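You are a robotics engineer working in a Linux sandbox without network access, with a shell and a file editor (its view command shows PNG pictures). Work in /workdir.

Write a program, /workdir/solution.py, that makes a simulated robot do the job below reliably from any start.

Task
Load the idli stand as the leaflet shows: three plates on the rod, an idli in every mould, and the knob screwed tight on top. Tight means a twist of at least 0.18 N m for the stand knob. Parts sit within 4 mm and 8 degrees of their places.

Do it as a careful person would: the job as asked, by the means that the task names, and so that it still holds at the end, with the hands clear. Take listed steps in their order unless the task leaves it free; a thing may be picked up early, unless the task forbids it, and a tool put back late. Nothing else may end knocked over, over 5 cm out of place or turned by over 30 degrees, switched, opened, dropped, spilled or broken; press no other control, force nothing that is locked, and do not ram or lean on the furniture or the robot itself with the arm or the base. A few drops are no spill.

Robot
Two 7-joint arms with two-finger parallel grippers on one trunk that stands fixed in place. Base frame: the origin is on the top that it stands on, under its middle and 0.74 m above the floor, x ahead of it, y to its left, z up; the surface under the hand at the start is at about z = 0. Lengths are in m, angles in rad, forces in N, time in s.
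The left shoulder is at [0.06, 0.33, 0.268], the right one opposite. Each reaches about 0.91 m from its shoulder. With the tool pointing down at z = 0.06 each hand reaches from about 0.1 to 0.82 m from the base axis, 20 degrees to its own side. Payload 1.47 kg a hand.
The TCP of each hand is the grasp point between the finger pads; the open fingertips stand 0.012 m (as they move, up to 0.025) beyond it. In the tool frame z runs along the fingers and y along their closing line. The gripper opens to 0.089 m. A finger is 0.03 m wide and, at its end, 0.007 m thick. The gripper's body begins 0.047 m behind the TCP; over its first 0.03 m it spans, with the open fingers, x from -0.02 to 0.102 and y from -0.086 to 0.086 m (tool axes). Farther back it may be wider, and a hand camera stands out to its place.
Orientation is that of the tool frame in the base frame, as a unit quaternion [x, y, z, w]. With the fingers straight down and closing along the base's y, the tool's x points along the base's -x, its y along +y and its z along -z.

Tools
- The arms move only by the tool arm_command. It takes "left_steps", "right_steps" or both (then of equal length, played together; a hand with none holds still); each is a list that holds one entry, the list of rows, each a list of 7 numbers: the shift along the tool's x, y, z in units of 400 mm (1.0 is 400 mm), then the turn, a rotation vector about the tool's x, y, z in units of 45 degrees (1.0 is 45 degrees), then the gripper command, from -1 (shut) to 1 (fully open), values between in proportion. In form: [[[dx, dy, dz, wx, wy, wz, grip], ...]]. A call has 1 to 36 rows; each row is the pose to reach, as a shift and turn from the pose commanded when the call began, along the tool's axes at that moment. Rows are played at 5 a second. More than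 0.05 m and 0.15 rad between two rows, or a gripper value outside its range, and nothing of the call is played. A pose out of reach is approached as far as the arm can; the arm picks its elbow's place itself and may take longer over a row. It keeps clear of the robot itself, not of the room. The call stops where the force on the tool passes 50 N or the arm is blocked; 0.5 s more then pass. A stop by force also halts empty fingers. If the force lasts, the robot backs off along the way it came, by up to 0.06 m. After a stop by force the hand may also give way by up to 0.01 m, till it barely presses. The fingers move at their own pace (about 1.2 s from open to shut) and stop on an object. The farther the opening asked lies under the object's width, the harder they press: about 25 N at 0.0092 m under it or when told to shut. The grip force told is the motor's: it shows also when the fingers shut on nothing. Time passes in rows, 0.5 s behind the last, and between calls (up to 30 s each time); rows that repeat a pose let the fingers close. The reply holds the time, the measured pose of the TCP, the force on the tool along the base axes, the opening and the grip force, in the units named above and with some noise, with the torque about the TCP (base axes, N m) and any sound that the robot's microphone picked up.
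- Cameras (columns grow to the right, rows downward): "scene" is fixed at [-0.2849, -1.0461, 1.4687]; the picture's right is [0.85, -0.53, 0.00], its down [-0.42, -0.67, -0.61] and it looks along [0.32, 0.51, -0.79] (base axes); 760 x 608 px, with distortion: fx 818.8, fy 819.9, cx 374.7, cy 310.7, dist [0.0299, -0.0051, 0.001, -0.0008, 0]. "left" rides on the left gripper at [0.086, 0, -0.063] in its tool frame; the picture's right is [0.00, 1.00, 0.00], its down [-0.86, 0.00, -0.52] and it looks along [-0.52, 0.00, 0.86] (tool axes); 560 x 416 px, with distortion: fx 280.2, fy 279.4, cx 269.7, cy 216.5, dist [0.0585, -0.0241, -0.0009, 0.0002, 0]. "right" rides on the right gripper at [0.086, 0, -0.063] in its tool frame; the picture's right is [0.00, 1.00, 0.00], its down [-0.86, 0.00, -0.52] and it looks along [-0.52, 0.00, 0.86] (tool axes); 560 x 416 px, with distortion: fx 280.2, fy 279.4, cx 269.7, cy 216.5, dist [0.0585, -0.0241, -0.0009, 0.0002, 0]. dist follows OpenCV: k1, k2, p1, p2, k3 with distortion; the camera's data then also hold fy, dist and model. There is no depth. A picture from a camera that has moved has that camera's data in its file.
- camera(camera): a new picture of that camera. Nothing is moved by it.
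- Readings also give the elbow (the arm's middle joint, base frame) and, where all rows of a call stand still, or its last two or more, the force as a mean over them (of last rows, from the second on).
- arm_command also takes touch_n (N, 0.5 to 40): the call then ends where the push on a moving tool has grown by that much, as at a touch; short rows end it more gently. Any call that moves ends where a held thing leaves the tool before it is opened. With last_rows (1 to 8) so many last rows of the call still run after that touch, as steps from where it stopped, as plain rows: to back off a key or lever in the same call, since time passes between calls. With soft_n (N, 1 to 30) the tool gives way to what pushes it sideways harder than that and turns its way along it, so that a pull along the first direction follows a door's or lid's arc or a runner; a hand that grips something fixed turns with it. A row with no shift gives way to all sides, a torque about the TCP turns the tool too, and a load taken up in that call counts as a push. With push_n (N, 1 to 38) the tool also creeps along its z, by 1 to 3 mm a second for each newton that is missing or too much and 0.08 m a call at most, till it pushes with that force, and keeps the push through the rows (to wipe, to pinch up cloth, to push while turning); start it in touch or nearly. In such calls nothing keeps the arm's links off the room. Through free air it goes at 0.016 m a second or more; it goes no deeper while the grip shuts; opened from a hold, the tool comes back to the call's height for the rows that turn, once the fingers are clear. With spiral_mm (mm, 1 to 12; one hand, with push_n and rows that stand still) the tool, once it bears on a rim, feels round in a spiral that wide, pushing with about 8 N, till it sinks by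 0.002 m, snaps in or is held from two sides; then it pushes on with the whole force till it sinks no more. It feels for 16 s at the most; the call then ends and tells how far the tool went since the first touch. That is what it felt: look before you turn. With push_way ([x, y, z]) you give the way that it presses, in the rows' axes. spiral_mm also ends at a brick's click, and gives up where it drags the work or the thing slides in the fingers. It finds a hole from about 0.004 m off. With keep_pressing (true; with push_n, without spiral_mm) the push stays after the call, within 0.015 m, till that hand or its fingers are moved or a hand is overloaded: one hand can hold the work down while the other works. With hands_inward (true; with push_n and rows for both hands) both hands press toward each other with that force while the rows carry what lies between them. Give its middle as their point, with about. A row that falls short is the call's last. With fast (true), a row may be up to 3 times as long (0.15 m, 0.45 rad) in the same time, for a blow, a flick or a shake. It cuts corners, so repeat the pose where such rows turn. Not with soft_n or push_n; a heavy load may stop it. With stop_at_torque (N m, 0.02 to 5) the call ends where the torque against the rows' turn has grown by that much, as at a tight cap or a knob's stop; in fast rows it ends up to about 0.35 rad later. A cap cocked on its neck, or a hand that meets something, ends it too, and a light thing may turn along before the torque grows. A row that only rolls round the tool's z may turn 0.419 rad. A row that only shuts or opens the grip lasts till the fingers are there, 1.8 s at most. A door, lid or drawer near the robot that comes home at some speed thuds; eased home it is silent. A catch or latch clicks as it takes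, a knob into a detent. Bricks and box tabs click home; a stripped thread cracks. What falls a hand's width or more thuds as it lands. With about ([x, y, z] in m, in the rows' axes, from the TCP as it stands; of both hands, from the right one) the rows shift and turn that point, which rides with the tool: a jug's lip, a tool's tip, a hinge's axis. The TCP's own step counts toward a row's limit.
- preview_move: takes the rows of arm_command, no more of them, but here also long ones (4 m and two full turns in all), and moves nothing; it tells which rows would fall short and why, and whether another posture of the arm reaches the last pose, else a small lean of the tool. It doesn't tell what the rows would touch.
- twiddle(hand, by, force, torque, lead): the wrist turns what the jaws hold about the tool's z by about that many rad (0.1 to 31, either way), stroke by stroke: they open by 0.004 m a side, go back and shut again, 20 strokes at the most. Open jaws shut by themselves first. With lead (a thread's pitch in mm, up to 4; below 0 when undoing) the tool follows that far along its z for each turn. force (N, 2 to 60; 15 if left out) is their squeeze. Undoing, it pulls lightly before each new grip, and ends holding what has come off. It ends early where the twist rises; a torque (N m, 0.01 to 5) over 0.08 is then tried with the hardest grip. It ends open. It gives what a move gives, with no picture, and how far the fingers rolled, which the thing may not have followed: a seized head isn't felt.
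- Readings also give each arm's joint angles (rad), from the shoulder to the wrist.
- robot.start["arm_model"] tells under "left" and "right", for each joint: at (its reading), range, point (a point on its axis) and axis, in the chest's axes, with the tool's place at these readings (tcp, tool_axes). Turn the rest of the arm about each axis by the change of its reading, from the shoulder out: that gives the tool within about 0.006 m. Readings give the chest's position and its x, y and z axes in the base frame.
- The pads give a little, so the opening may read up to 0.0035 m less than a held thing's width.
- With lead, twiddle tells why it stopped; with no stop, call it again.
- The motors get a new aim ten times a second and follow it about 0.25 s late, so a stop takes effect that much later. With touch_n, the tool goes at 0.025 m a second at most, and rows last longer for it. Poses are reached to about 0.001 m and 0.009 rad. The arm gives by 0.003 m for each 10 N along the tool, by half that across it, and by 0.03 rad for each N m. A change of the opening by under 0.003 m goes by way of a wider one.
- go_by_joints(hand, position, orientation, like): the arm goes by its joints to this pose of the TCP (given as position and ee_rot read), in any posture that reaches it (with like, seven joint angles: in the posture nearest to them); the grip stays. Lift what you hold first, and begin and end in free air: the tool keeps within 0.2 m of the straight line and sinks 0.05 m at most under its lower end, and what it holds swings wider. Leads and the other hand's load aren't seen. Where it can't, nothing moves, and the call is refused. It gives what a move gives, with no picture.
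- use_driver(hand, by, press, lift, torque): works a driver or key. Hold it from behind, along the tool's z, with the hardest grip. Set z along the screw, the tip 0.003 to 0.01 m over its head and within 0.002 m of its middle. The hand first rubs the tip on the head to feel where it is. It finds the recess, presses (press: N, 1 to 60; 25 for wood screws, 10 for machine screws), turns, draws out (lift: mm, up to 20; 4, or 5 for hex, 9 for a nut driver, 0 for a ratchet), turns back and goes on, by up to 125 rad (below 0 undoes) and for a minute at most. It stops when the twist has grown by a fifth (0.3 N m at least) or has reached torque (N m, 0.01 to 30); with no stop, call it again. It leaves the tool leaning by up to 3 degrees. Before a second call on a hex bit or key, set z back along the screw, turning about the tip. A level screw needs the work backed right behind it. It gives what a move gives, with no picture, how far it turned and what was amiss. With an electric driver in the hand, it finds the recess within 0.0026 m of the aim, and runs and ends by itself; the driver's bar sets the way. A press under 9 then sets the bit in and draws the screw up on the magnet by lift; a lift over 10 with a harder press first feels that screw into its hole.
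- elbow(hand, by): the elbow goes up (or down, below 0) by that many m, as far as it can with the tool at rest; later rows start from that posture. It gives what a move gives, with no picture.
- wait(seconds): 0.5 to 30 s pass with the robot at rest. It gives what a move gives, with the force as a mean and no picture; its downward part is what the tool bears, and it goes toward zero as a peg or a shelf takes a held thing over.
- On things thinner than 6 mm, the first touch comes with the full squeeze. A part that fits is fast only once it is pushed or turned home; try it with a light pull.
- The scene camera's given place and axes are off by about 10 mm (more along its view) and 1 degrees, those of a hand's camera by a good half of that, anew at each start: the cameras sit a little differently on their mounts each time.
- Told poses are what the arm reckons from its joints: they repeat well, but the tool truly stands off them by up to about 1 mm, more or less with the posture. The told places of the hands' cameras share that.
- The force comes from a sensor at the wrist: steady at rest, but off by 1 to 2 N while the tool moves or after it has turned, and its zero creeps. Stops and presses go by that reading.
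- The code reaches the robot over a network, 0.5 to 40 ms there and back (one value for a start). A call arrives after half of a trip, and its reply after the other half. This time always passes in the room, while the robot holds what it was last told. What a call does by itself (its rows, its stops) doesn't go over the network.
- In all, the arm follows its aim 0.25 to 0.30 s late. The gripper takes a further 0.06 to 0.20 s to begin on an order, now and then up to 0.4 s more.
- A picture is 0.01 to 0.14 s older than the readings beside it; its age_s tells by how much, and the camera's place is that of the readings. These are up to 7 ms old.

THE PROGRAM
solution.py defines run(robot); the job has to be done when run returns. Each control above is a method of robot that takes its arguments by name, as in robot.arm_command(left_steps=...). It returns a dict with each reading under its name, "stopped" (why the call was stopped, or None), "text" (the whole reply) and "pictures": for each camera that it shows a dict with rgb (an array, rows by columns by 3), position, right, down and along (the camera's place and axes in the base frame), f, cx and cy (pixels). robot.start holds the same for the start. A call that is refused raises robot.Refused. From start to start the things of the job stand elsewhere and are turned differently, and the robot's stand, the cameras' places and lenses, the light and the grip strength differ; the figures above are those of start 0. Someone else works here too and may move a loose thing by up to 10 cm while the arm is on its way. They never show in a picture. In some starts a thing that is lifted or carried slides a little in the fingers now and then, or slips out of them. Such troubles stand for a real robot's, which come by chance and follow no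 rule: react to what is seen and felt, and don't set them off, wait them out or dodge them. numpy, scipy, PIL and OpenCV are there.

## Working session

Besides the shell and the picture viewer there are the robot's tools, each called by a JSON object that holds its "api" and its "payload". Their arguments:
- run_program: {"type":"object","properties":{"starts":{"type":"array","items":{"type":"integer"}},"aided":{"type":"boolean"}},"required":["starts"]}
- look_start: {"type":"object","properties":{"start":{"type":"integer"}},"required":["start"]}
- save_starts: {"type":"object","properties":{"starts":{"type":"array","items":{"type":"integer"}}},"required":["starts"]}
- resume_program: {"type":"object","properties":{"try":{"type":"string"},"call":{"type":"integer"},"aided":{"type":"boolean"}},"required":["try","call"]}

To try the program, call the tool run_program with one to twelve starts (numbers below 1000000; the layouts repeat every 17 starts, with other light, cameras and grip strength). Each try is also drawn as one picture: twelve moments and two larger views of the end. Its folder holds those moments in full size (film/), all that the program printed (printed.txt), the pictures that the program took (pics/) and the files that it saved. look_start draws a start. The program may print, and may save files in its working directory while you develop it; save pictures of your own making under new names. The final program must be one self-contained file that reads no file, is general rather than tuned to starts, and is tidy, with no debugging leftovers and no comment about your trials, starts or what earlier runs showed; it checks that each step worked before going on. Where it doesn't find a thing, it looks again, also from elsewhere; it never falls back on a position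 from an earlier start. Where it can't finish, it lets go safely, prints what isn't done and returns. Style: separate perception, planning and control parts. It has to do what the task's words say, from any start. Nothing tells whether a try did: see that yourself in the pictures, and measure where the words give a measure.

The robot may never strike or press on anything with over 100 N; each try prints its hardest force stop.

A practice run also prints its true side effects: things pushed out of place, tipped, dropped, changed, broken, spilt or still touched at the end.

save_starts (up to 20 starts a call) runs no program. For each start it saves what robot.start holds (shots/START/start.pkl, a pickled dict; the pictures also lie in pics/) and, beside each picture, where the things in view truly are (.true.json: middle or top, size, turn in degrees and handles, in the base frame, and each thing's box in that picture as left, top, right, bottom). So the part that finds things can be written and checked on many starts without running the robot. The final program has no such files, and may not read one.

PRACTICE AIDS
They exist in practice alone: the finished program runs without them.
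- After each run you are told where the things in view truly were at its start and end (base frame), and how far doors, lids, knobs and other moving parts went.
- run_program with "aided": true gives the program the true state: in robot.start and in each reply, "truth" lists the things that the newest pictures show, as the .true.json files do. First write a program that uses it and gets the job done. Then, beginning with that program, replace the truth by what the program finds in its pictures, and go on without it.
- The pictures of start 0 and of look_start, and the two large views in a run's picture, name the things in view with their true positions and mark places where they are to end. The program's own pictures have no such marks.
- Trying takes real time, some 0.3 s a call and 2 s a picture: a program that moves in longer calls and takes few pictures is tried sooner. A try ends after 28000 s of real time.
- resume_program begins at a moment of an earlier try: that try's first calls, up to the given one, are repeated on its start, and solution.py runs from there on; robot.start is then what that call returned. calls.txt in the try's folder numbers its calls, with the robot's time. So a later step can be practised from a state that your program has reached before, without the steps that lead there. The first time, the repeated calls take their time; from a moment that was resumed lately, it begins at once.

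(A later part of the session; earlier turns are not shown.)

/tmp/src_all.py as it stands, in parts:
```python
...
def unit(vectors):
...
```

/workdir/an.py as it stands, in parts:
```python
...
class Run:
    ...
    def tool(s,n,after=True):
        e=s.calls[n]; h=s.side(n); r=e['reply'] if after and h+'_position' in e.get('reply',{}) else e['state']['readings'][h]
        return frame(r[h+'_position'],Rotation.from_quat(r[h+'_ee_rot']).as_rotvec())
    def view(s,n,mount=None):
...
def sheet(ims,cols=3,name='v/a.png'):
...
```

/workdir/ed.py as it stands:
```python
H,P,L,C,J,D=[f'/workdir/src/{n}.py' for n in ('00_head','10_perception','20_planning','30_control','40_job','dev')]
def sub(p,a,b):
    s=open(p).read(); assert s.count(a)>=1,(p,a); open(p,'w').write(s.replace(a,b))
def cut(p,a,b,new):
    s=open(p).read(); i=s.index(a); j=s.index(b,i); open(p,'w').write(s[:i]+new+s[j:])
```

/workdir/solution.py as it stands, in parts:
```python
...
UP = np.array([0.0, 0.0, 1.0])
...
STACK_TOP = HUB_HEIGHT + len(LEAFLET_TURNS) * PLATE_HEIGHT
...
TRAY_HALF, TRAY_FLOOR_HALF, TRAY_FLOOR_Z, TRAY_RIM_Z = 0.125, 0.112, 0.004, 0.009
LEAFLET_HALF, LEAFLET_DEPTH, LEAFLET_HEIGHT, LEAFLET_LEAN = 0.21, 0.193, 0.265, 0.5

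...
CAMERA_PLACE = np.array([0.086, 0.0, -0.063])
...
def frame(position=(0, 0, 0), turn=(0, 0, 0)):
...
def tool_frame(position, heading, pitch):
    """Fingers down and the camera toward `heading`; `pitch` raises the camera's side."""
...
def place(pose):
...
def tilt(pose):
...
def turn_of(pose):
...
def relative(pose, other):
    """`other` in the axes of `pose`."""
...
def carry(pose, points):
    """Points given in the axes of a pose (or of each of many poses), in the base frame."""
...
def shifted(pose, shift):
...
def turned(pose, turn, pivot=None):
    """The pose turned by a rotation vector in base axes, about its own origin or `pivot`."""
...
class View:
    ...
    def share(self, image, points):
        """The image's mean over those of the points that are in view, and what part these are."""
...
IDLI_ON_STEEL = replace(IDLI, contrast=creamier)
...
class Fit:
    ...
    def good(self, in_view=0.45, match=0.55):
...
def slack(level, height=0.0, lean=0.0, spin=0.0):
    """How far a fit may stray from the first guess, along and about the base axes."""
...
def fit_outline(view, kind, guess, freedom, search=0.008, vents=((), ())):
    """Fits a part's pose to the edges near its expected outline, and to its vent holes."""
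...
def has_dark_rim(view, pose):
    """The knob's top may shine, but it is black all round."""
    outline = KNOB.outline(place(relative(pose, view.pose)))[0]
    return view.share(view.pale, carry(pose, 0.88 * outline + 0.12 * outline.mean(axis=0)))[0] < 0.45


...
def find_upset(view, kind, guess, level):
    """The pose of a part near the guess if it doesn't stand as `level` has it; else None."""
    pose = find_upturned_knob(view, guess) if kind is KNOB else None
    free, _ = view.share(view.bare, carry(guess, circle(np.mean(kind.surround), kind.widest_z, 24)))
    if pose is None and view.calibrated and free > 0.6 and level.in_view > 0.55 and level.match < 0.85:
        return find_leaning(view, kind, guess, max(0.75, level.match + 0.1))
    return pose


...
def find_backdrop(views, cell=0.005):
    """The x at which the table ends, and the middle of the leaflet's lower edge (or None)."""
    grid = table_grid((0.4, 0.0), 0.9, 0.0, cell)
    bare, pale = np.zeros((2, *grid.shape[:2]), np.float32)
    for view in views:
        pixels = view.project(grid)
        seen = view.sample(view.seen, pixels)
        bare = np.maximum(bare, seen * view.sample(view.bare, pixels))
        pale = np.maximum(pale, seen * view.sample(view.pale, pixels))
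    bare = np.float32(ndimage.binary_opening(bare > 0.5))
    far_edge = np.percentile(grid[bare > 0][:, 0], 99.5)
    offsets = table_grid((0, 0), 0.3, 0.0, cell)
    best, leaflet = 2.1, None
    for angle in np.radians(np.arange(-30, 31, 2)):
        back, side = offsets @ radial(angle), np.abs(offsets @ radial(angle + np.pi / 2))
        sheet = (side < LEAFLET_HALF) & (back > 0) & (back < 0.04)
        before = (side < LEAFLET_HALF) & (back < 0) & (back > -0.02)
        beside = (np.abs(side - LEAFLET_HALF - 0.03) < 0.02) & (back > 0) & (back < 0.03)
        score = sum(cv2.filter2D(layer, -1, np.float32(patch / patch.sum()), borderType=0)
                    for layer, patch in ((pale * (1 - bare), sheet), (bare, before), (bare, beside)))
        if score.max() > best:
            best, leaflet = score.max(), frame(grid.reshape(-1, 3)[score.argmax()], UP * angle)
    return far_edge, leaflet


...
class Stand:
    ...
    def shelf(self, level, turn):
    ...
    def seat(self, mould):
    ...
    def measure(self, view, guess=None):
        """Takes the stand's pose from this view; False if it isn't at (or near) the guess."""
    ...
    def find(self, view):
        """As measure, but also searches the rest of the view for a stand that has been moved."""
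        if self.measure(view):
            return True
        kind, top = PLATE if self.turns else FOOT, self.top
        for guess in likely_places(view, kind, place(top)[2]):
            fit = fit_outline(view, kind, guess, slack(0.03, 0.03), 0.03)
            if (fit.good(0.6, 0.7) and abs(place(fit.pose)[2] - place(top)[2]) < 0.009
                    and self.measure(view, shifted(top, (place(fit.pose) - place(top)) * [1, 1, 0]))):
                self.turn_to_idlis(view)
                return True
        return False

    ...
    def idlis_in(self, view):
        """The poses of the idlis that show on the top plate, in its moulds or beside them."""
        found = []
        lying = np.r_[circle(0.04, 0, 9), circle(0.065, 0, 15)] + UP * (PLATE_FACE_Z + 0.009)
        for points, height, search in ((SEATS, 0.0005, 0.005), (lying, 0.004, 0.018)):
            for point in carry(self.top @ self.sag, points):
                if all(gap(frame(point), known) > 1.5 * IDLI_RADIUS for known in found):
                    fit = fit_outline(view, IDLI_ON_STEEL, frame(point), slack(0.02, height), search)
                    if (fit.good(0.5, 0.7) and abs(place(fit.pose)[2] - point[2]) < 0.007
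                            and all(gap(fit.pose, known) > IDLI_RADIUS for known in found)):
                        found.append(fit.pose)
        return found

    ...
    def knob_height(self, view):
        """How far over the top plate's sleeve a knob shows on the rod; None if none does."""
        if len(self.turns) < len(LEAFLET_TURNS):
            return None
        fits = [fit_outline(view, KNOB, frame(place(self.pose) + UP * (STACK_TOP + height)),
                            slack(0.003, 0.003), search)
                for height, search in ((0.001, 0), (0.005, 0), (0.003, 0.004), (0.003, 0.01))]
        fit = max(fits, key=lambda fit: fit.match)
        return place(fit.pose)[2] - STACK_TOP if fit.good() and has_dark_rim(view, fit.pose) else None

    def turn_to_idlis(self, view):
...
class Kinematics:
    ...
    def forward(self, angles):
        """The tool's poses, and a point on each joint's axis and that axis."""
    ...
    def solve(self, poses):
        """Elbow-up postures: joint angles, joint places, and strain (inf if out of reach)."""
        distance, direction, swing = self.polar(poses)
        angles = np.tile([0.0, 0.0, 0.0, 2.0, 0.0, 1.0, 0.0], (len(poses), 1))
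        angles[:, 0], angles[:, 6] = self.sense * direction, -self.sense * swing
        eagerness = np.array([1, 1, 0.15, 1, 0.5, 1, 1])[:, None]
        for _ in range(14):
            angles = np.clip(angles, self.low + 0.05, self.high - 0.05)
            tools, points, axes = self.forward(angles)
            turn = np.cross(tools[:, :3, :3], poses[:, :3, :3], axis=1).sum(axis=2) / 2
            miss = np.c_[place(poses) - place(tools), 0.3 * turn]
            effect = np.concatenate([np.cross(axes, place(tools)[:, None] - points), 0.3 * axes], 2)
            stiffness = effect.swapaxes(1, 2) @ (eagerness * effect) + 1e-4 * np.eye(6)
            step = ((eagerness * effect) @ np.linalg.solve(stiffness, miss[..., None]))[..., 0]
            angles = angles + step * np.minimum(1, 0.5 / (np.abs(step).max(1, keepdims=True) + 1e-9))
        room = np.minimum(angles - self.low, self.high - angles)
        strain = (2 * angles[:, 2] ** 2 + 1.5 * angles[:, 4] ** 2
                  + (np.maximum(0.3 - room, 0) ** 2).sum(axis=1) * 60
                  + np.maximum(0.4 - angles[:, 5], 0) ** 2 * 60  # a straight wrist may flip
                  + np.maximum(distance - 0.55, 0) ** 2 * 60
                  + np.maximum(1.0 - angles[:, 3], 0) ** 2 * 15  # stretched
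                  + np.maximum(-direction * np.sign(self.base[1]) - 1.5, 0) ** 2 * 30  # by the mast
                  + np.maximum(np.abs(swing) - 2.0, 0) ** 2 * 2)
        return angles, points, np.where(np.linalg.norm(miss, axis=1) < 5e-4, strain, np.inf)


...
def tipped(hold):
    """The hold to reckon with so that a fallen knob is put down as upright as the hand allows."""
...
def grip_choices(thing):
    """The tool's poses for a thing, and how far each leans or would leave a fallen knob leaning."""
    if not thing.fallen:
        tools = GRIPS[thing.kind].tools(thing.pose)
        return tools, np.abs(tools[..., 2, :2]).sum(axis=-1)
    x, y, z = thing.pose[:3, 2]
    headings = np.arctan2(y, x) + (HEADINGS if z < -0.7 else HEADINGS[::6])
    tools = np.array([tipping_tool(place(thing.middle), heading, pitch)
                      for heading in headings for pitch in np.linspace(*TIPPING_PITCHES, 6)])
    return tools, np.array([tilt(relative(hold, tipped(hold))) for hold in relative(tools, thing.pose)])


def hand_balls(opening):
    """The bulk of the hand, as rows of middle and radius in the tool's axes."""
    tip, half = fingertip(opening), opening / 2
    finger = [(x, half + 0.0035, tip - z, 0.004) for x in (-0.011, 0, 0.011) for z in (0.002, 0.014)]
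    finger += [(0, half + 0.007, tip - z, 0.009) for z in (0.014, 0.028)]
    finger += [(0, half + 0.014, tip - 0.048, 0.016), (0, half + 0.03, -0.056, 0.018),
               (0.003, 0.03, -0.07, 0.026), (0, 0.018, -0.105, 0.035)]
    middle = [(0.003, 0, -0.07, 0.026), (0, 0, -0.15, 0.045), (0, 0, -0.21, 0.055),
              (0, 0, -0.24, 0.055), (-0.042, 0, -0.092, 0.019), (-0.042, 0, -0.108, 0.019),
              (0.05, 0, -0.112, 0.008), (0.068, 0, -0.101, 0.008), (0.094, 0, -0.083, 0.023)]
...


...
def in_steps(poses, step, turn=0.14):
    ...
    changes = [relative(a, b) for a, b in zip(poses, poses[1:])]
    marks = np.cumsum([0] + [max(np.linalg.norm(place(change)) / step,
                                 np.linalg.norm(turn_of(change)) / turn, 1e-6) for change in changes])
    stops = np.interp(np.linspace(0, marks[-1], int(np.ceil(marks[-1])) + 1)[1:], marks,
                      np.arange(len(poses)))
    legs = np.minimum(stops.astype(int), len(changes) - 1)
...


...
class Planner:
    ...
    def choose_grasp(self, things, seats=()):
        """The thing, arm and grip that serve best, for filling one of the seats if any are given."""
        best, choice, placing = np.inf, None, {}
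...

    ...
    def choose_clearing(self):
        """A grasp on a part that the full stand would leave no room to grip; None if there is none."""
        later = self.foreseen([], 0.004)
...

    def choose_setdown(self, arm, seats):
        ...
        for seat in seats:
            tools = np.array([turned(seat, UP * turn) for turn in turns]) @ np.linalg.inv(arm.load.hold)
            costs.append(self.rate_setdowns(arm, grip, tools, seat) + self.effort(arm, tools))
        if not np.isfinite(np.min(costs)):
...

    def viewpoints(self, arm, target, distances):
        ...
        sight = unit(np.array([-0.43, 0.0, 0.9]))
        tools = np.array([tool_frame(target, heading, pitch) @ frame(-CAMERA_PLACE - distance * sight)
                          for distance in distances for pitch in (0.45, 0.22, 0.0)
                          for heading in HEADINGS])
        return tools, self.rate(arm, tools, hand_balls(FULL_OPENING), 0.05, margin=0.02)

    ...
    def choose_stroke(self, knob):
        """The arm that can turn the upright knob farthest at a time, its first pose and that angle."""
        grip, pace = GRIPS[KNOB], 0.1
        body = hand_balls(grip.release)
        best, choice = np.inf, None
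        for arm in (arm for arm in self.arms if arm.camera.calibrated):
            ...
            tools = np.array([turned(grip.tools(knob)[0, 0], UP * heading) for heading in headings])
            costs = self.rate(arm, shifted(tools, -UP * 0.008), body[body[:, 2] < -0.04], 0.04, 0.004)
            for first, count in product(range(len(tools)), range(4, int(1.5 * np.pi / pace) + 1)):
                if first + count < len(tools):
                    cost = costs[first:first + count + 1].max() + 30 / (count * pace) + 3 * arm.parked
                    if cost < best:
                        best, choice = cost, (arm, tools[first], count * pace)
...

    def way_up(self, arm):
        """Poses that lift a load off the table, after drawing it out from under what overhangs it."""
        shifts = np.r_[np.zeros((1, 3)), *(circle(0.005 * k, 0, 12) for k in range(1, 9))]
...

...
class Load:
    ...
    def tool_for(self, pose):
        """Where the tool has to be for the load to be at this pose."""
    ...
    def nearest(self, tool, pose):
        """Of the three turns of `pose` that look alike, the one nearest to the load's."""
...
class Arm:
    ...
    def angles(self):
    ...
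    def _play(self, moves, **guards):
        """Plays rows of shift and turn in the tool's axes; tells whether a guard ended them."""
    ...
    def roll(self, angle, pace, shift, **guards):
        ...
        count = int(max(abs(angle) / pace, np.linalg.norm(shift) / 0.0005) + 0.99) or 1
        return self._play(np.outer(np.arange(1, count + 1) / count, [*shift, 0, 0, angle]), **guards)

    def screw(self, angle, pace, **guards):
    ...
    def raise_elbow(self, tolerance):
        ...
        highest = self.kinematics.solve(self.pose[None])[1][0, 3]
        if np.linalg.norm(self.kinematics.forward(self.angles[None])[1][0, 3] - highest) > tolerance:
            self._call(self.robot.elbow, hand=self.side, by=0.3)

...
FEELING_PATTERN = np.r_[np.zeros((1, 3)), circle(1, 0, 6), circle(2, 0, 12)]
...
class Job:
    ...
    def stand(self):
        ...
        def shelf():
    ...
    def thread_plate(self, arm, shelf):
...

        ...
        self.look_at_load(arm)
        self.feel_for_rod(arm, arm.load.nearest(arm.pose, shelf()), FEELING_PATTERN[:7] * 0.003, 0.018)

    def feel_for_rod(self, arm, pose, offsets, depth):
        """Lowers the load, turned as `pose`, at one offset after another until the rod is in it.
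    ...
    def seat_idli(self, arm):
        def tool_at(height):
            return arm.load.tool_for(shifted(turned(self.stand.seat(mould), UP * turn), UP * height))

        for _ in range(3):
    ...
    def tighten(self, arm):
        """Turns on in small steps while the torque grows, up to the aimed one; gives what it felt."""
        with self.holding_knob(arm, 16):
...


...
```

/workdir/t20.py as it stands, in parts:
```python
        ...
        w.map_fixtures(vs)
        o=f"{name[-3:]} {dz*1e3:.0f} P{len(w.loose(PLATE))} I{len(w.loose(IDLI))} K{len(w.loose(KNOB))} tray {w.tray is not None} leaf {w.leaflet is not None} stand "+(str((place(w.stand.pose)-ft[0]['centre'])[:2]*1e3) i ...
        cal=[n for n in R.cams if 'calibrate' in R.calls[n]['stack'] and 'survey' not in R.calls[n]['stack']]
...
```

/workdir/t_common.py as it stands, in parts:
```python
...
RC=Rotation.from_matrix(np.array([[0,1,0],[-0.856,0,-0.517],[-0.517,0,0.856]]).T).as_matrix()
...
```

```bash
cd /workdir; cp -r src /tmp/src_before_tidy; cat > /tmp/e.py <<'E'
from ed import *
sub(H,'LEAFLET_HALF, LEAFLET_DEPTH, LEAFLET_HEIGHT, LEAFLET_LEAN = 0.21, 0.193, 0.265, 0.5','LEAFLET_HALF, LEAFLET_HEIGHT, LEAFLET_LEAN = 0.21, 0.265, 0.5')
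sub(P,'''    return view.share(view.pale, carry(pose, 0.88 * outline + 0.12 * outline.mean(axis=0)))[0] < 0.45
''','''    rim = carry(pose, 0.88 * outline + 0.12 * outline.mean(axis=0))
    return view.share(view.pale, rim)[0] < 0.45
''')
sub(P,'''    if pose is None and view.calibrated and free > 0.6 and level.in_view > 0.55 and level.match < 0.85:
''','''    well_seen = view.calibrated and free > 0.6 and level.in_view > 0.55
    if pose is None and well_seen and level.match < 0.85:
''')
sub(P,'''        score = sum(cv2.filter2D(layer, -1, np.float32(patch / patch.sum()), borderType=0)
                    for layer, patch in ((pale * (1 - bare), sheet), (bare, before), (bare, beside)))
''','''        expected = (pale * (1 - bare), sheet), (bare, before), (bare, beside)
        score = sum(cv2.filter2D(layer, -1, np.float32(patch / patch.sum()), borderType=0)
                    for layer, patch in expected)
''')
sub(P,'''            if (fit.good(0.6, 0.7) and abs(place(fit.pose)[2] - place(top)[2]) < 0.009
                    and self.measure(view, shifted(top, (place(fit.pose) - place(top)) * [1, 1, 0]))):
''','''            x, y, z = place(fit.pose) - place(top)
            if (fit.good(0.6, 0.7) and abs(z) < 0.009
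                    and self.measure(view, shifted(top, [x, y, 0]))):
''')
sub(P,'''                    fit = fit_outline(view, IDLI_ON_STEEL, frame(point), slack(0.02, height), search)
''','''                    freedom = slack(0.02, height)
                    fit = fit_outline(view, IDLI_ON_STEEL, frame(point), freedom, search)
''')
sub(P,'''        return place(fit.pose)[2] - STACK_TOP if fit.good() and has_dark_rim(view, fit.pose) else None
''','''        found = fit.good() and has_dark_rim(view, fit.pose)
        return place(fit.pose)[2] - STACK_TOP if found else None
''')
sub(L,'''            angles = angles + step * np.minimum(1, 0.5 / (np.abs(step).max(1, keepdims=True) + 1e-9))
''','''            angles = angles + step / np.maximum(1, 2 * np.abs(step).max(axis=1, keepdims=True))
''')
sub(L,'''    return tools, np.array([tilt(relative(hold, tipped(hold))) for hold in relative(tools, thing.pose)])
''','''    holds = relative(tools, thing.pose)
    return tools, np.array([tilt(relative(hold, tipped(hold))) for hold in holds])
''')
sub(L,'''    finger = [(x, half + 0.0035, tip - z, 0.004) for x in (-0.011, 0, 0.011) for z in (0.002, 0.014)]
''','''    finger = [(x, half + 0.0035, tip - z, 0.004)
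              for x in (-0.011, 0, 0.011) for z in (0.002, 0.014)]
''')
sub(L,'''    marks = np.cumsum([0] + [max(np.linalg.norm(place(change)) / step,
                                 np.linalg.norm(turn_of(change)) / turn, 1e-6) for change in changes])
''','''    marks = np.cumsum([0] + [max(np.linalg.norm(place(change)) / step,
                                 np.linalg.norm(turn_of(change)) / turn, 1e-6)
                             for change in changes])
''')
sub(L,'''that serve best, for filling one of the seats if any are given."""''','''that serve best, for filling one of the seats (if any)."""''')
sub(L,'''"""A grasp on a part that the full stand would leave no room to grip; None if there is none."""''','''"""A grasp on a part that the full stand would leave no room to grip; or None."""''')
sub(L,'''            tools = np.array([turned(seat, UP * turn) for turn in turns]) @ np.linalg.inv(arm.load.hold)
''','''            tools = arm.load.tool_for(np.array([turned(seat, UP * turn) for turn in turns]))
''')
sub(L,'''        tools = np.array([tool_frame(target, heading, pitch) @ frame(-CAMERA_PLACE - distance * sight)
''','''        tools = np.array([tool_frame(target, heading, pitch)
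                          @ frame(-CAMERA_PLACE - distance * sight)
''')
sub(L,'''"""The arm that can turn the upright knob farthest at a time, its first pose and that angle."""''','''"""The arm that can turn the knob farthest at a time, its first pose and that angle."""''')
sub(L,'''        body = hand_balls(grip.release)
''','''        hand = hand_balls(grip.release)
        body = hand[hand[:, 2] < -0.04]
''')
sub(L,'body[body[:, 2] < -0.04], 0.04','body, 0.04')
sub(L,'''                    cost = costs[first:first + count + 1].max() + 30 / (count * pace) + 3 * arm.parked
''','''                    cost = (costs[first:first + count + 1].max() + 30 / (count * pace)
                            + 3 * arm.parked)
''')
sub(L,'''"""Poses that lift a load off the table, after drawing it out from under what overhangs it."""''','''"""Poses that lift a load off the table, after drawing it out from under any overhang."""''')
sub(C,'''        return self._play(np.outer(np.arange(1, count + 1) / count, [*shift, 0, 0, angle]), **guards)
''','''        shares = np.arange(1, count + 1) / count
        return self._play(np.outer(shares, [*shift, 0, 0, angle]), **guards)
''')
sub(C,'''        if np.linalg.norm(self.kinematics.forward(self.angles[None])[1][0, 3] - highest) > tolerance:
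''','''        elbow = self.kinematics.forward(self.angles[None])[1][0, 3]
        if np.linalg.norm(elbow - highest) > tolerance:
''')
sub(J,'''        self.feel_for_rod(arm, arm.load.nearest(arm.pose, shelf()), FEELING_PATTERN[:7] * 0.003, 0.018)
''','''        pose = arm.load.nearest(arm.pose, shelf())
        self.feel_for_rod(arm, pose, FEELING_PATTERN[:7] * 0.003, 0.018)
''')
sub(J,'''            return arm.load.tool_for(shifted(turned(self.stand.seat(mould), UP * turn), UP * height))
''','''            seat = turned(self.stand.seat(mould), UP * turn)
            return arm.load.tool_for(shifted(seat, UP * height))
''')
sub(J,'''"""Turns on in small steps while the torque grows, up to the aimed one; gives what it felt."""''','''"""Turns on in small steps while the torque grows to the aimed one; gives what it felt."""''')
E
PYTHONPATH=. python3 /tmp/e.py; python3 build.py; awk 'length>100' solution.py; sed -n 165,190p solution.py; python3 t_mc.py 9,23 0; md5sum solution.py; cp solution.py /tmp/final_v1.py
```

```text
2212 lines
SEATS = circle(MOULD_ORBIT, MOULD_FLOOR_Z + IDLI_HALF_HEIGHT, 3)
VENTS = np.concatenate([MOULD_ORBIT * radial(k * THIRD)
                        + circle(VENT_ORBIT, MOULD_FLOOR_Z, 6, np.pi / 6) for k in range(3)])


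# =============================================================================================
# Perception
# =============================================================================================

@dataclass
class Camera:
    """What has been learnt about one hand's camera."""
    mount: np.ndarray = field(default_factory=lambda: np.zeros(6))  # shift and turn, own axes
    table_hue: np.ndarray = None
    table_votes: float = 0.0
    calibrated: bool = False


class View:
    """One picture of a hand camera: where it was taken and what each pixel shows."""

    def __init__(self, picture, tool, opening, camera):
        self.tool, self.calibrated = tool, camera.calibrated
        self.height_doubt = 0.0 if camera.calibrated else 0.016
        self.focal = np.array([picture['f'], picture.get('fy', picture['f'])])
        self.middle = np.array([picture['cx'], picture['cy']])
9 9 [ 0.29 -0.05] [knob 93>165] pR iR iR iR pR iR iR iR pL iR iR iR kR right 4.6
23 6 [ 0.2  -0.09] [idli 135>208] pR iR iR iR pL iR iR iL pL iR iR iR kR right 4.6
0c34a21b18d042bfbd9e092ea1bff5c8  solution.py
```

{"api": "run_program", "payload": {"starts": [170,171,172,173,174,175,176,177,178,179,180,181]}}

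```text
start 170: the program ran to its end; ended at 815 s after 417 calls; force stops 0; side effects: none; picture: runs/030_start170/film.png
truly, at the start (base frame, m): idli stand foot middle [0.268, -0.02, 0.072], turned -90.0 degrees; idli plate middle [0.208, 0.181, 0.019], turned -87.0 degrees; frozen idli middle [0.303, -0.144, 0.015], turned -125.0 degrees; frozen idli middle [0.222, -0.345, 0.017], turned -17.0 degrees; frozen idli middle [0.121, -0.448, 0.013], turned -23.0 degrees; idli plate middle [0.501, 0.182, 0.019], turned -34.0 degrees; frozen idli middle [0.402, -0.497, 0.013], turned -97.0 degrees; frozen idli middle [0.112, -0.091, 0.013], turned 107.0 degrees; frozen idli middle [0.282, -0.486, 0.013], turned 162.0 degrees; idli plate middle [0.332, 0.44, 0.019], turned 45.0 degrees; frozen idli middle [0.268, -0.246, 0.017], turned 95.0 degrees; frozen idli middle [0.358, -0.252, 0.017], turned -118.0 degrees; frozen idli middle [0.396, -0.368, 0.017], turned -90.0 degrees; stand knob middle [0.426, -0.087, 0.015], turned -158.0 degrees; idli stand leaflet middle [0.603, -0.165, 0.133], turned -92.0 degrees; steel tray middle [0.318, -0.29, 0.005], turned -90.0 degrees
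truly, at the end (base frame, m): idli stand foot middle [0.269, -0.02, 0.072], turned -93.0 degrees; idli plate middle [0.269, -0.02, 0.077], turned -153.0 degrees; frozen idli middle [0.248, 0.02, 0.074], turned -113.0 degrees; frozen idli middle [0.295, 0.019, 0.112], turned 46.0 degrees; frozen idli middle [0.221, -0.018, 0.112], turned 49.0 degrees; idli plate middle [0.269, -0.02, 0.039], turned -92.0 degrees; frozen idli middle [0.291, -0.06, 0.036], turned 52.0 degrees; frozen idli middle [0.315, -0.023, 0.074], turned -115.0 degrees; idli plate middle [0.269, -0.02, 0.115], turned -93.0 degrees; frozen idli middle [0.223, -0.018, 0.036], turned 134.0 degrees; frozen idli middle [0.291, -0.062, 0.112], turned -62.0 degrees; stand knob middle [0.269, -0.02, 0.149], turned -173.0 degrees
plate 2: the plate has slipped out of the left hand
The knob has taken 0.30 N m.
The stand is loaded and its knob is tight.

start 171: the program ran to its end; ended at 740 s after 383 calls; force stops 0; side effects: none; picture: runs/030_start171/film.png
truly, at the start (base frame, m): idli stand foot middle [0.289, -0.169, 0.072], turned 96.0 degrees; idli plate middle [0.167, 0.077, 0.019], turned -107.0 degrees; frozen idli middle [0.182, -0.458, 0.013], turned 47.0 degrees; frozen idli middle [0.316, -0.435, 0.017], turned 0.0 degrees; frozen idli middle [0.44, -0.391, 0.017], turned 114.0 degrees; idli plate middle [0.483, 0.119, 0.019], turned -83.0 degrees; frozen idli middle [0.3, -0.303, 0.017], turned 130.0 degrees; frozen idli middle [0.125, -0.213, 0.013], turned 178.0 degrees; frozen idli middle [0.224, -0.57, 0.013], turned 141.0 degrees; idli plate middle [0.472, 0.337, 0.019], turned -90.0 degrees; frozen idli middle [0.446, -0.312, 0.017], turned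 -90.0 degrees; frozen idli middle [0.421, -0.172, 0.013], turned -89.0 degrees; frozen idli middle [0.442, -0.605, 0.013], turned 112.0 degrees; stand knob middle [0.507, -0.205, 0.015], turned 17.0 degrees; idli stand leaflet middle [0.674, -0.254, 0.133], turned -91.0 degrees
truly, at the end (base frame, m): idli stand foot middle [0.289, -0.171, 0.072], turned 92.0 degrees; idli plate middle [0.288, -0.171, 0.077], turned 151.0 degrees; frozen idli middle [0.266, -0.211, 0.112], turned 139.0 degrees; frozen idli middle [0.312, -0.21, 0.074], turned 51.0 degrees; idli plate middle [0.289, -0.172, 0.039], turned -148.0 degrees; frozen idli middle [0.265, -0.13, 0.112], turned 159.0 degrees; idli plate middle [0.288, -0.171, 0.115], turned -30.0 degrees; frozen idli middle [0.336, -0.171, 0.112], turned -109.0 degrees; frozen idli middle [0.336, -0.17, 0.036], turned 116.0 degrees; stand knob middle [0.289, -0.171, 0.149], turned -10.0 degrees
The knob has taken 0.31 N m.
The stand is loaded and its knob is tight.

start 172: the program ran to its end; ended at 803 s after 417 calls; force stops 0; side effects: none; picture: runs/030_start172/film.png
truly, at the start (base frame, m): idli stand foot middle [0.18, 0.037, 0.072], turned 144.0 degrees; idli plate middle [0.248, 0.24, 0.019], turned -81.0 degrees; frozen idli middle [0.126, -0.2, 0.013], turned -70.0 degrees; frozen idli middle [0.186, -0.328, 0.015], turned 49.0 degrees; frozen idli middle [0.217, -0.418, 0.013], turned -165.0 degrees; idli plate middle [0.556, 0.322, 0.019], turned -147.0 degrees; frozen idli middle [0.381, -0.012, 0.013], turned -45.0 degrees; frozen idli middle [0.267, -0.214, 0.017], turned -90.0 degrees; frozen idli middle [0.33, -0.293, 0.017], turned -87.0 degrees; idli plate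 middle [0.161, 0.481, 0.019], turned 175.0 degrees; frozen idli middle [0.433, -0.431, 0.013], turned -22.0 degrees; frozen idli middle [0.404, -0.211, 0.017], turned -87.0 degrees; frozen idli middle [0.408, -0.289, 0.017], turned -87.0 degrees; stand knob middle [0.393, 0.084, 0.015], turned 7.0 degrees; steel tray middle [0.327, -0.215, 0.005], turned -87.0 degrees; idli stand leaflet middle [0.616, -0.101, 0.133], turned -89.0 degrees
truly, at the end (base frame, m): idli stand foot middle [0.182, 0.039, 0.072], turned 139.0 degrees; idli plate middle [0.182, 0.04, 0.039], turned -101.0 degrees; frozen idli middle [0.214, 0.076, 0.112], turned -61.0 degrees; frozen idli middle [0.198, -0.004, 0.112], turned 119.0 degrees; frozen idli middle [0.229, 0.03, 0.074], turned -109.0 degrees; idli plate middle [0.182, 0.039, 0.115], turned 140.0 degrees; frozen idli middle [0.213, 0.074, 0.036], turned -170.0 degrees; idli plate middle [0.182, 0.04, 0.077], turned 79.0 degrees; frozen idli middle [0.152, 0.005, 0.074], turned -46.0 degrees; stand knob middle [0.182, 0.039, 0.149], turned -23.0 degrees; star die middle [0.268, 0.99, 0.026], turned -90.0 degrees
plate 1: the fingers did not shut on the plate
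The knob has taken 0.27 N m.
The stand is loaded and its knob is tight.

start 173: the program ran to its end; ended at 863 s after 466 calls; force stops 0; side effects: none; picture: runs/030_start173/film.png
truly, at the start (base frame, m): idli stand foot middle [0.336, 0.055, 0.072], turned 29.0 degrees; idli plate middle [0.281, 0.284, 0.019], turned -83.0 degrees; frozen idli middle [0.161, 0.142, 0.013], turned -171.0 degrees; frozen idli middle [0.382, -0.394, 0.013], turned 119.0 degrees; frozen idli middle [0.269, -0.249, 0.017], turned -30.0 degrees; idli plate middle [0.526, 0.289, 0.019], turned -38.0 degrees; frozen idli middle [0.273, -0.096, 0.017], turned -137.0 degrees; frozen idli middle [0.421, -0.231, 0.017], turned 45.0 degrees; frozen idli middle [0.518, -0.353, 0.013], turned -43.0 degrees; idli plate middle [0.308, 0.568, 0.019], turned -35.0 degrees; frozen idli middle [0.435, -0.09, 0.017], turned 15.0 degrees; frozen idli middle [0.518, -0.212, 0.014], turned -89.0 degrees; frozen idli middle [0.263, -0.397, 0.013], turned 176.0 degrees; stand knob middle [0.512, 0.047, 0.015], turned -7.0 degrees; steel tray middle [0.37, -0.184, 0.005], turned -89.0 degrees; idli stand leaflet middle [0.662, -0.05, 0.133], turned -90.0 degrees
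truly, at the end (base frame, m): idli plate middle [0.337, 0.059, 0.077], turned -153.0 degrees; frozen idli middle [0.291, 0.061, 0.036], turned 133.0 degrees; frozen idli middle [0.363, 0.097, 0.112], turned -32.0 degrees; idli plate middle [0.337, 0.059, 0.039], turned -92.0 degrees; frozen idli middle [0.312, 0.019, 0.074], turned 15.0 degrees; idli plate middle [0.337, 0.058, 0.115], turned -92.0 degrees; frozen idli middle [0.359, 0.016, 0.112], turned 13.0 degrees; frozen idli middle [0.29, 0.06, 0.112], turned -76.0 degrees; stand knob middle [0.337, 0.058, 0.149], turned -64.0 degrees
idli 3 of plate 1: the right arm fell short of its pose
The knob has taken 0.29 N m.
The stand is loaded and its knob is tight.

start 174: the program ran to its end; ended at 841 s after 437 calls; force stops 0; side effects: none; picture: runs/030_start174/film.png
truly, at the start (base frame, m): idli stand foot middle [0.245, 0.203, 0.072], turned 160.0 degrees; idli plate middle [0.245, 0.426, 0.019], turned -84.0 degrees; frozen idli middle [0.418, 0.267, 0.013], turned -67.0 degrees; frozen idli middle [0.132, -0.117, 0.013], turned 102.0 degrees; frozen idli middle [0.338, -0.27, 0.013], turned -119.0 degrees; idli plate middle [0.594, 0.436, 0.019], turned -83.0 degrees; frozen idli middle [0.495, 0.121, 0.013], turned -31.0 degrees; frozen idli middle [0.206, -0.25, 0.013], turned -168.0 degrees; frozen idli middle [0.277, -0.116, 0.017], turned -174.0 degrees; idli plate middle [0.387, 0.652, 0.019], turned 68.0 degrees; frozen idli middle [0.088, 0.083, 0.013], turned -129.0 degrees; frozen idli middle [0.493, -0.248, 0.013], turned 101.0 degrees; frozen idli middle [0.446, -0.168, 0.017], turned -90.0 degrees; stand knob middle [0.382, 0.356, 0.015], turned 0.0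 degrees; idli stand leaflet middle [0.662, 0.044, 0.133], turned -88.0 degrees; steel tray middle [0.368, -0.09, 0.005], turned -90.0 degrees
truly, at the end (base frame, m): idli plate middle [0.246, 0.203, 0.077], turned -145.0 degrees; frozen idli middle [0.198, 0.198, 0.036], turned -177.0 degrees; idli plate middle [0.246, 0.203, 0.039], turned -85.0 degrees; frozen idli middle [0.2, 0.199, 0.112], turned 172.0 degrees; frozen idli middle [0.273, 0.164, 0.112], turned 166.0 degrees; idli plate middle [0.246, 0.203, 0.115], turned 155.0 degrees; frozen idli middle [0.265, 0.246, 0.112], turned 39.0 degrees; stand knob middle [0.246, 0.203, 0.149], turned -91.0 degrees
plate 1: the fingers did not shut on the plate
plate 3: the plate has slipped out of the left hand
The knob has taken 0.28 N m.
The stand is loaded and its knob is tight.

start 175: the program ran to its end; ended at 807 s after 411 calls; force stops 0; side effects: none; picture: runs/030_start175/film.png
truly, at the start (base frame, m): idli stand foot middle [0.318, -0.02, 0.072], turned -90.0 degrees; idli plate middle [0.239, 0.22, 0.019], turned -113.0 degrees; frozen idli middle [0.271, -0.201, 0.017], turned 47.0 degrees; frozen idli middle [0.422, -0.503, 0.013], turned -166.0 degrees; frozen idli middle [0.522, -0.461, 0.013], turned 67.0 degrees; idli plate middle [0.525, 0.184, 0.019], turned -42.0 degrees; frozen idli middle [0.45, -0.008, 0.013], turned 101.0 degrees; frozen idli middle [0.266, -0.501, 0.013], turned -168.0 degrees; frozen idli middle [0.329, -0.362, 0.017], turned 25.0 degrees; idli plate middle [0.406, 0.477, 0.019], turned 89.0 degrees; frozen idli middle [0.446, -0.212, 0.017], turned -90.0 degrees; frozen idli middle [0.424, -0.294, 0.017], turned -76.0 degrees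; frozen idli middle [0.459, -0.099, 0.013], turned -52.0 degrees; stand knob middle [0.161, -0.139, 0.015], turned 178.0 degrees; steel tray middle [0.368, -0.29, 0.005], turned -90.0 degrees; idli stand leaflet middle [0.66, -0.162, 0.133], turned -93.0 degrees
truly, at the end (base frame, m): idli stand foot middle [0.32, -0.02, 0.072], turned -93.0 degrees; idli plate middle [0.32, -0.019, 0.077], turned -152.0 degrees; frozen idli middle [0.343, -0.061, 0.112], turned 59.0 degrees; frozen idli middle [0.274, -0.018, 0.036], turned -138.0 degrees; frozen idli middle [0.296, -0.059, 0.074], turned 124.0 degrees; idli plate middle [0.32, -0.02, 0.115], turned -91.0 degrees; frozen idli middle [0.345, 0.022, 0.112], turned -65.0 degrees; frozen idli middle [0.298, 0.021, 0.074], turned 66.0 degrees; idli plate middle [0.321, -0.02, 0.039], turned 28.0 degrees; frozen idli middle [0.273, -0.019, 0.112], turned -108.0 degrees; frozen idli middle [0.368, -0.021, 0.074], turned -65.0 degrees; frozen idli middle [0.345, 0.021, 0.036], turned -130.0 degrees; stand knob middle [0.32, -0.02, 0.149], turned 167.0 degrees
idli 1 of plate 3: the fingers did not shut on the idli
The knob has taken 0.28 N m.
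The stand is loaded and its knob is tight.

start 176: the program ran to its end; ended at 891 s after 440 calls; force stops 0; side effects: none; picture: runs/030_start176/film.png
truly, at the start (base frame, m): idli stand foot middle [0.223, -0.008, 0.072], turned 9.0 degrees; idli plate middle [0.291, 0.179, 0.019], turned -88.0 degrees; frozen idli middle [0.337, -0.136, 0.013], turned -92.0 degrees; frozen idli middle [0.181, -0.399, 0.013], turned 162.0 degrees; frozen idli middle [0.342, -0.453, 0.013], turned 61.0 degrees; idli plate middle [0.526, 0.18, 0.019], turned -68.0 degrees; frozen idli middle [0.368, -0.212, 0.017], turned -90.0 degrees; frozen idli middle [0.368, -0.32, 0.017], turned -13.0 degrees; frozen idli middle [0.42, -0.027, 0.013], turned 145.0 degrees; idli plate middle [0.37, 0.484, 0.019], turned -90.0 degrees; frozen idli middle [0.446, -0.212, 0.017], turned -90.0 degrees; frozen idli middle [0.47, -0.293, 0.017], turned 44.0 degrees; frozen idli middle [0.162, -0.216, 0.013], turned 147.0 degrees; stand knob middle [0.486, -0.105, 0.015], turned -26.0 degrees; steel tray middle [0.368, -0.29, 0.005], turned -90.0 degrees; idli stand leaflet middle [0.673, -0.182, 0.133], turned -90.0 degrees
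truly, at the end (base frame, m): idli stand foot middle [0.223, -0.002, 0.072], turned 7.0 degrees; idli plate middle [0.223, -0.002, 0.115], turned -112.0 degrees; frozen idli middle [0.26, 0.027, 0.112], turned -112.0 degrees; idli plate middle [0.223, -0.002, 0.039], turned -113.0 degrees; frozen idli middle [0.218, 0.046, 0.074], turned 43.0 degrees; idli plate middle [0.223, -0.002, 0.077], turned -174.0 degrees; frozen idli middle [0.179, 0.016, 0.112], turned -4.0 degrees; frozen idli middle [0.229, -0.048, 0.112], turned 174.0 degrees; stand knob middle [0.223, -0.002, 0.149], turned -39.0 degrees
plate 2: the right arm fell short of its pose
plate 2: the fingers did not shut on the plate
The knob has taken 0.28 N m.
The stand is loaded and its knob is tight.

start 177: the program ran to its end; ended at 847 s after 448 calls; force stops 0; side effects: none; picture: runs/030_start177/film.png
truly, at the start (base frame, m): idli stand foot middle [0.255, -0.259, 0.072], turned 15.0 degrees; idli plate middle [0.197, -0.043, 0.019], turned 58.0 degrees; frozen idli middle [0.099, -0.531, 0.013], turned -162.0 degrees; frozen idli middle [0.298, -0.708, 0.013], turned -83.0 degrees; frozen idli middle [0.291, -0.427, 0.017], turned -70.0 degrees; idli plate middle [0.448, -0.018, 0.019], turned -38.0 degrees; frozen idli middle [0.452, -0.21, 0.013], turned -57.0 degrees; frozen idli middle [0.191, -0.401, 0.013], turned 148.0 degrees; frozen idli middle [0.43, -0.413, 0.017], turned 159.0 degrees; idli plate middle [0.541, 0.221, 0.019], turned 76.0 degrees; frozen idli middle [0.514, -0.399, 0.015], turned 88.0 degrees; frozen idli middle [0.446, -0.49, 0.017], turned -90.0 degrees; frozen idli middle [0.484, -0.678, 0.013], turned -57.0 degrees; stand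 knob middle [0.5, -0.309, 0.015], turned 68.0 degrees; idli stand leaflet middle [0.668, -0.353, 0.133], turned -89.0 degrees
truly, at the end (base frame, m): idli stand foot middle [0.255, -0.26, 0.072], turned 10.0 degrees; idli plate middle [0.254, -0.259, 0.039], turned 130.0 degrees; frozen idli middle [0.292, -0.23, 0.112], turned -61.0 degrees; frozen idli middle [0.21, -0.243, 0.036], turned 88.0 degrees; frozen idli middle [0.218, -0.29, 0.074], turned -30.0 degrees; idli plate middle [0.255, -0.26, 0.077], turned -50.0 degrees; frozen idli middle [0.262, -0.306, 0.036], turned 178.0 degrees; frozen idli middle [0.21, -0.244, 0.112], turned -173.0 degrees; frozen idli middle [0.299, -0.276, 0.074], turned 93.0 degrees; idli plate middle [0.254, -0.26, 0.115], turned 10.0 degrees; frozen idli middle [0.264, -0.308, 0.112], turned -141.0 degrees; frozen idli middle [0.292, -0.229, 0.036], turned -153.0 degrees; stand knob middle [0.255, -0.26, 0.149], turned 44.0 degrees; star die middle [0.318, 0.74, 0.026], turned -90.0 degrees; parts holder middle [0.358, 0.74, 0.02], turned -90.0 degrees; fine die middle [0.368, 0.865, 0.029], turned -90.0 degrees
plate 1: the plate has slipped out of the left hand
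idli 3 of plate 1: the right arm finds no way to the stand with its load
The knob has taken 0.27 N m.
The stand is loaded and its knob is tight.

start 178: the program ran to its end; ended at 713 s after 372 calls; force stops 0; side effects: none; picture: runs/030_start178/film.png
truly, at the start (base frame, m): idli stand foot middle [0.346, -0.044, 0.072], turned 1.0 degrees; idli plate middle [0.226, 0.202, 0.019], turned -175.0 degrees; frozen idli middle [0.116, -0.091, 0.013], turned -9.0 degrees; frozen idli middle [0.458, -0.211, 0.017], turned 51.0 degrees; idli plate middle [0.477, 0.206, 0.019], turned 78.0 degrees; frozen idli middle [0.371, -0.296, 0.017], turned -174.0 degrees; frozen idli middle [0.144, -0.207, 0.013], turned -78.0 degrees; frozen idli middle [0.258, -0.481, 0.013], turned 80.0 degrees; idli plate middle [0.328, 0.434, 0.019], turned 82.0 degrees; frozen idli middle [0.209, -0.11, 0.013], turned -53.0 degrees; frozen idli middle [0.491, 0.005, 0.013], turned -5.0 degrees; frozen idli middle [0.47, -0.377, 0.017], turned 151.0 degrees; stand knob middle [0.226, -0.014, 0.015], turned -124.0 degrees; steel tray middle [0.368, -0.29, 0.005], turned -90.0 degrees; idli stand leaflet middle [0.655, -0.16, 0.133], turned -94.0 degrees
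truly, at the end (base frame, m): idli stand foot middle [0.347, -0.045, 0.072], turned -3.0 degrees; idli plate middle [0.348, -0.044, 0.115], turned 118.0 degrees; frozen idli middle [0.305, -0.066, 0.074], turned 18.0 degrees; frozen idli middle [0.307, -0.019, 0.112], turned 91.0 degrees; frozen idli middle [0.345, -0.091, 0.112], turned 82.0 degrees; idli plate middle [0.348, -0.044, 0.077], turned 57.0 degrees; frozen idli middle [0.345, -0.092, 0.036], turned -86.0 degrees; frozen idli middle [0.389, -0.022, 0.112], turned -96.0 degrees; idli plate middle [0.348, -0.045, 0.039], turned -3.0 degrees; frozen idli middle [0.387, -0.07, 0.074], turned -166.0 degrees; stand knob middle [0.347, -0.045, 0.149], turned 156.0 degrees
The knob has taken 0.27 N m.
The stand is loaded and its knob is tight.

start 179: the program ran to its end; ended at 779 s after 405 calls; force stops 0; side effects: none; picture: runs/030_start179/film.png
truly, at the start (base frame, m): idli stand foot middle [0.242, 0.007, 0.072], turned -97.0 degrees; idli plate middle [0.284, 0.193, 0.019], turned -93.0 degrees; frozen idli middle [0.354, -0.196, 0.017], turned 119.0 degrees; frozen idli middle [0.452, -0.218, 0.017], turned 105.0 degrees; frozen idli middle [0.211, -0.48, 0.013], turned 154.0 degrees; idli plate middle [0.498, 0.18, 0.019], turned -50.0 degrees; frozen idli middle [0.524, -0.31, 0.013], turned -2.0 degrees; frozen idli middle [0.503, -0.092, 0.013], turned -17.0 degrees; frozen idli middle [0.389, -0.449, 0.013], turned 29.0 degrees; idli plate middle [0.268, 0.472, 0.019], turned -158.0 degrees; frozen idli middle [0.122, -0.182, 0.013], turned 26.0 degrees; frozen idli middle [0.174, -0.28, 0.013], turned -99.0 degrees; frozen idli middle [0.514, -0.395,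 0.015], turned -2.0 degrees; stand knob middle [0.378, -0.087, 0.015], turned 146.0 degrees; steel tray middle [0.368, -0.29, 0.005], turned -90.0 degrees; idli stand leaflet middle [0.667, -0.163, 0.133], turned -90.0 degrees
truly, at the end (base frame, m): idli stand foot middle [0.244, 0.007, 0.072], turned -99.0 degrees; idli plate middle [0.244, 0.008, 0.077], turned -159.0 degrees; frozen idli middle [0.198, 0.015, 0.112], turned 117.0 degrees; idli plate middle [0.244, 0.007, 0.039], turned -99.0 degrees; frozen idli middle [0.199, 0.015, 0.036], turned 115.0 degrees; idli plate middle [0.244, 0.008, 0.115], turned -98.0 degrees; frozen idli middle [0.261, -0.036, 0.112], turned 24.0 degrees; frozen idli middle [0.274, 0.045, 0.112], turned -71.0 degrees
The knob has taken 0.30 N m.
The stand is loaded and its knob is tight.

start 180: the program ran to its end; ended at 736 s after 387 calls; force stops 0; side effects: none; picture: runs/030_start180/film.png
truly, at the start (base frame, m): idli stand foot middle [0.338, -0.04, 0.072], turned -88.0 degrees; frozen idli middle [0.29, -0.212, 0.017], turned -90.0 degrees; frozen idli middle [0.178, -0.296, 0.013], turned 155.0 degrees; frozen idli middle [0.184, -0.097, 0.013], turned 124.0 degrees; idli plate middle [0.521, 0.174, 0.019], turned -59.0 degrees; frozen idli middle [0.368, -0.212, 0.017], turned -90.0 degrees; frozen idli middle [0.374, -0.351, 0.017], turned -106.0 degrees; frozen idli middle [0.188, -0.437, 0.013], turned 122.0 degrees; idli plate middle [0.331, 0.433, 0.019], turned -55.0 degrees; frozen idli middle [0.514, -0.264, 0.015], turned 126.0 degrees; frozen idli middle [0.475, -0.082, 0.013], turned -59.0 degrees; frozen idli middle [0.382, -0.468, 0.013], turned 149.0 degrees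; stand knob middle [0.213, 0.005, 0.015], turned 159.0 degrees; steel tray middle [0.368, -0.29, 0.005], turned -90.0 degrees; idli stand leaflet middle [0.67, -0.187, 0.133], turned -88.0 degrees
truly, at the end (base frame, m): idli stand foot middle [0.343, -0.036, 0.072], turned -92.0 degrees; idli plate middle [0.343, -0.036, 0.077], turned -153.0 degrees; frozen idli middle [0.365, -0.077, 0.112], turned -79.0 degrees; frozen idli middle [0.296, -0.035, 0.112], turned 164.0 degrees; idli plate middle [0.343, -0.036, 0.039], turned -92.0 degrees; frozen idli middle [0.367, 0.005, 0.112], turned -79.0 degrees; frozen idli middle [0.318, -0.075, 0.074], turned -65.0 degrees; frozen idli middle [0.391, -0.039, 0.074], turned 179.0 degrees; idli plate middle [0.343, -0.036, 0.115], turned -91.0 degrees; frozen idli middle [0.365, -0.078, 0.036], turned 71.0 degrees; frozen idli middle [0.296, -0.035, 0.036], turned -157.0 degrees; stand knob middle [0.343, -0.036, 0.149], turned 87.0 degrees
The knob has taken 0.30 N m.
The stand is loaded and its knob is tight.

start 181: the program ran to its end; ended at 838 s after 427 calls; force stops 0; side effects: none; picture: runs/030_start181/film.png
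truly, at the start (base frame, m): idli stand foot middle [0.195, 0.149, 0.072], turned 168.0 degrees; idli plate middle [0.273, 0.345, 0.019], turned -102.0 degrees; frozen idli middle [0.39, 0.193, 0.013], turned 92.0 degrees; frozen idli middle [0.185, -0.234, 0.013], turned -16.0 degrees; frozen idli middle [0.209, -0.028, 0.013], turned 19.0 degrees; idli plate middle [0.533, 0.386, 0.019], turned -40.0 degrees; frozen idli middle [0.363, -0.043, 0.017], turned 102.0 degrees; frozen idli middle [0.361, -0.166, 0.017], turned 180.0 degrees; frozen idli middle [0.411, 0.092, 0.013], turned 179.0 degrees; idli plate middle [0.421, 0.647, 0.019], turned 151.0 degrees; frozen idli middle [0.127, -0.146, 0.013], turned 101.0 degrees; frozen idli middle [0.331, -0.248, 0.013], turned 109.0 degrees; frozen idli middle [0.501, -0.267, 0.013], turned -62.0 degrees; stand knob middle [0.481, 0.167, 0.015], turned -15.0 degrees; steel tray middle [0.368, -0.09, 0.005], turned -90.0 degrees; idli stand leaflet middle [0.662, 0.05, 0.133], turned -90.0 degrees
truly, at the end (base frame, m): idli stand foot middle [0.199, 0.151, 0.072], turned 159.0 degrees; idli plate middle [0.199, 0.152, 0.077], turned -22.0 degrees; frozen idli middle [0.181, 0.107, 0.074], turned 82.0 degrees; frozen idli middle [0.217, 0.195, 0.112], turned -145.0 degrees; idli plate middle [0.199, 0.151, 0.115], turned -82.0 degrees; frozen idli middle [0.153, 0.145, 0.036], turned 110.0 degrees; idli plate middle [0.199, 0.152, 0.039], turned 38.0 degrees; frozen idli middle [0.154, 0.144, 0.112], turned 41.0 degrees; frozen idli middle [0.228, 0.113, 0.112], turned 113.0 degrees; frozen idli middle [0.228, 0.115, 0.036], turned 19.0 degrees; stand knob middle [0.199, 0.151, 0.149], turned -89.0 degrees
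idli 3 of plate 1: the fingers did not shut on the idli
The knob has taken 0.24 N m.
The stand is loaded and its knob is tight.
```

```bash
cd /workdir
ls runs/030_start173 runs/030_start173/pics | head -20; sed -n 1,6p runs/030_start173/calls.txt | cut -c1-300; cat plain.py; cat runs/030_start173/pics/010*.json | cut -c1-600
```

```text
runs/030_start173:
calls.txt
film
film.png
pics
printed.txt
solution.py

runs/030_start173/pics:
000_left.json
000_left.png
000_right.json
000_right.png
000_scene.json
000_scene.png
008_right.json
008_right.png
011_right.json
011_right.png
015_right.json
1 1.0 s arm_command
2 4.5 s go_by_joints
3 5.7 s arm_command
4 9.4 s go_by_joints
5 12.6 s arm_command
6 12.6 s camera
"""plain.py RUN a b : sheet of the pictures of calls a..b of a run without the dev harness"""
from an import *
d=glob.glob('runs/*'+sys.argv[1])[-1]
cams=[int(l.split()[0]) for l in open(d+'/calls.txt') if l.strip().endswith('camera')]
fs=sorted((f for f in glob.glob(d+'/pics/*.png') if not os.path.basename(f).startswith('000')),key=lambda f:int(os.path.basename(f).split('_')[0]))
ims=[]
for n,f in zip(cams,fs):
    if int(sys.argv[2])<=n<=int(sys.argv[3]):
        im=np.array(Image.open(f).convert('RGB')); cv2.putText(im,f'{n} {os.path.basename(f)}',(5,20),0,.6,(255,255,0),2); ims.append(im)
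sheet(ims,min(3,len(ims)))cat: 'runs/030_start173/pics/010*.json': No such file or directory
```

```bash
cd /workdir; cat > fin.py <<'E'
"""fin.py RUN:x:y ... : last look at each plate and at the knob"""
from an import *
import json
ims=[]
for a in sys.argv[1:]:
    name,x,y=a.split(':'); d=glob.glob('runs/*'+name)[-1]; xy=[float(x),float(y)]
    fs=sorted((f for f in glob.glob(d+'/pics/*.png') if not os.path.basename(f).startswith('000')),key=lambda f:int(os.path.basename(f).split('_')[0]))
    best={}
    for f in fs:
        c=json.load(open(f[:-4]+'.json')); A=np.array([c['right'],c['down'],c['along']]); 
        for lv in range(3):
            v=A@(np.r_[xy,.05+.038*lv]-c['position']); s=RC.T@unit(np.array([-.43,0,.9]))
            if np.linalg.norm(np.cross(v,s))<.012 and min(abs(v@s-k) for k in(.2,.25,.3))<.005: best[lv]=f
    best[3]=fs[-1]
    for lv in range(4):
        if lv not in best: ims.append(np.zeros((200,200,3),np.uint8)); continue
        f=best[lv]; c=json.load(open(f[:-4]+'.json')); A=np.array([c['right'],c['down'],c['along']]); v=A@(np.r_[xy,.035+.038*lv]-c['position'])
        u=v[:2]/v[2]*c['f']+[c['cx'],c['cy']]; r=(.095 if lv<3 else .04)/v[2]*c['f']; k=100/r
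        im=cv2.warpAffine(np.array(Image.open(f).convert('RGB')),np.float32([[k,0,100-k*u[0]],[0,k,100-k*u[1]]]),(200,200),flags=cv2.INTER_AREA)
        cv2.putText(im,f'{name[-3:]} '+(f'p{lv+1}' if lv<3 else 'knob'),(3,14),0,.5,(255,255,0),1); ims.append(im)
sheet(ims,8)
E
python3 fin.py 030_start170:.269:-.02 030_start171:.289:-.171 030_start172:.182:.039 030_start173:.337:.058 030_start174:.246:.203 030_start175:.32:-.02 030_start176:.223:-.003 030_start177:.255:-.26 030_start178:.347:-.045 030_start179:.244:.007 030_start180:.342:-.037 030_start181:.198:.151
```

```text
(no output)
```

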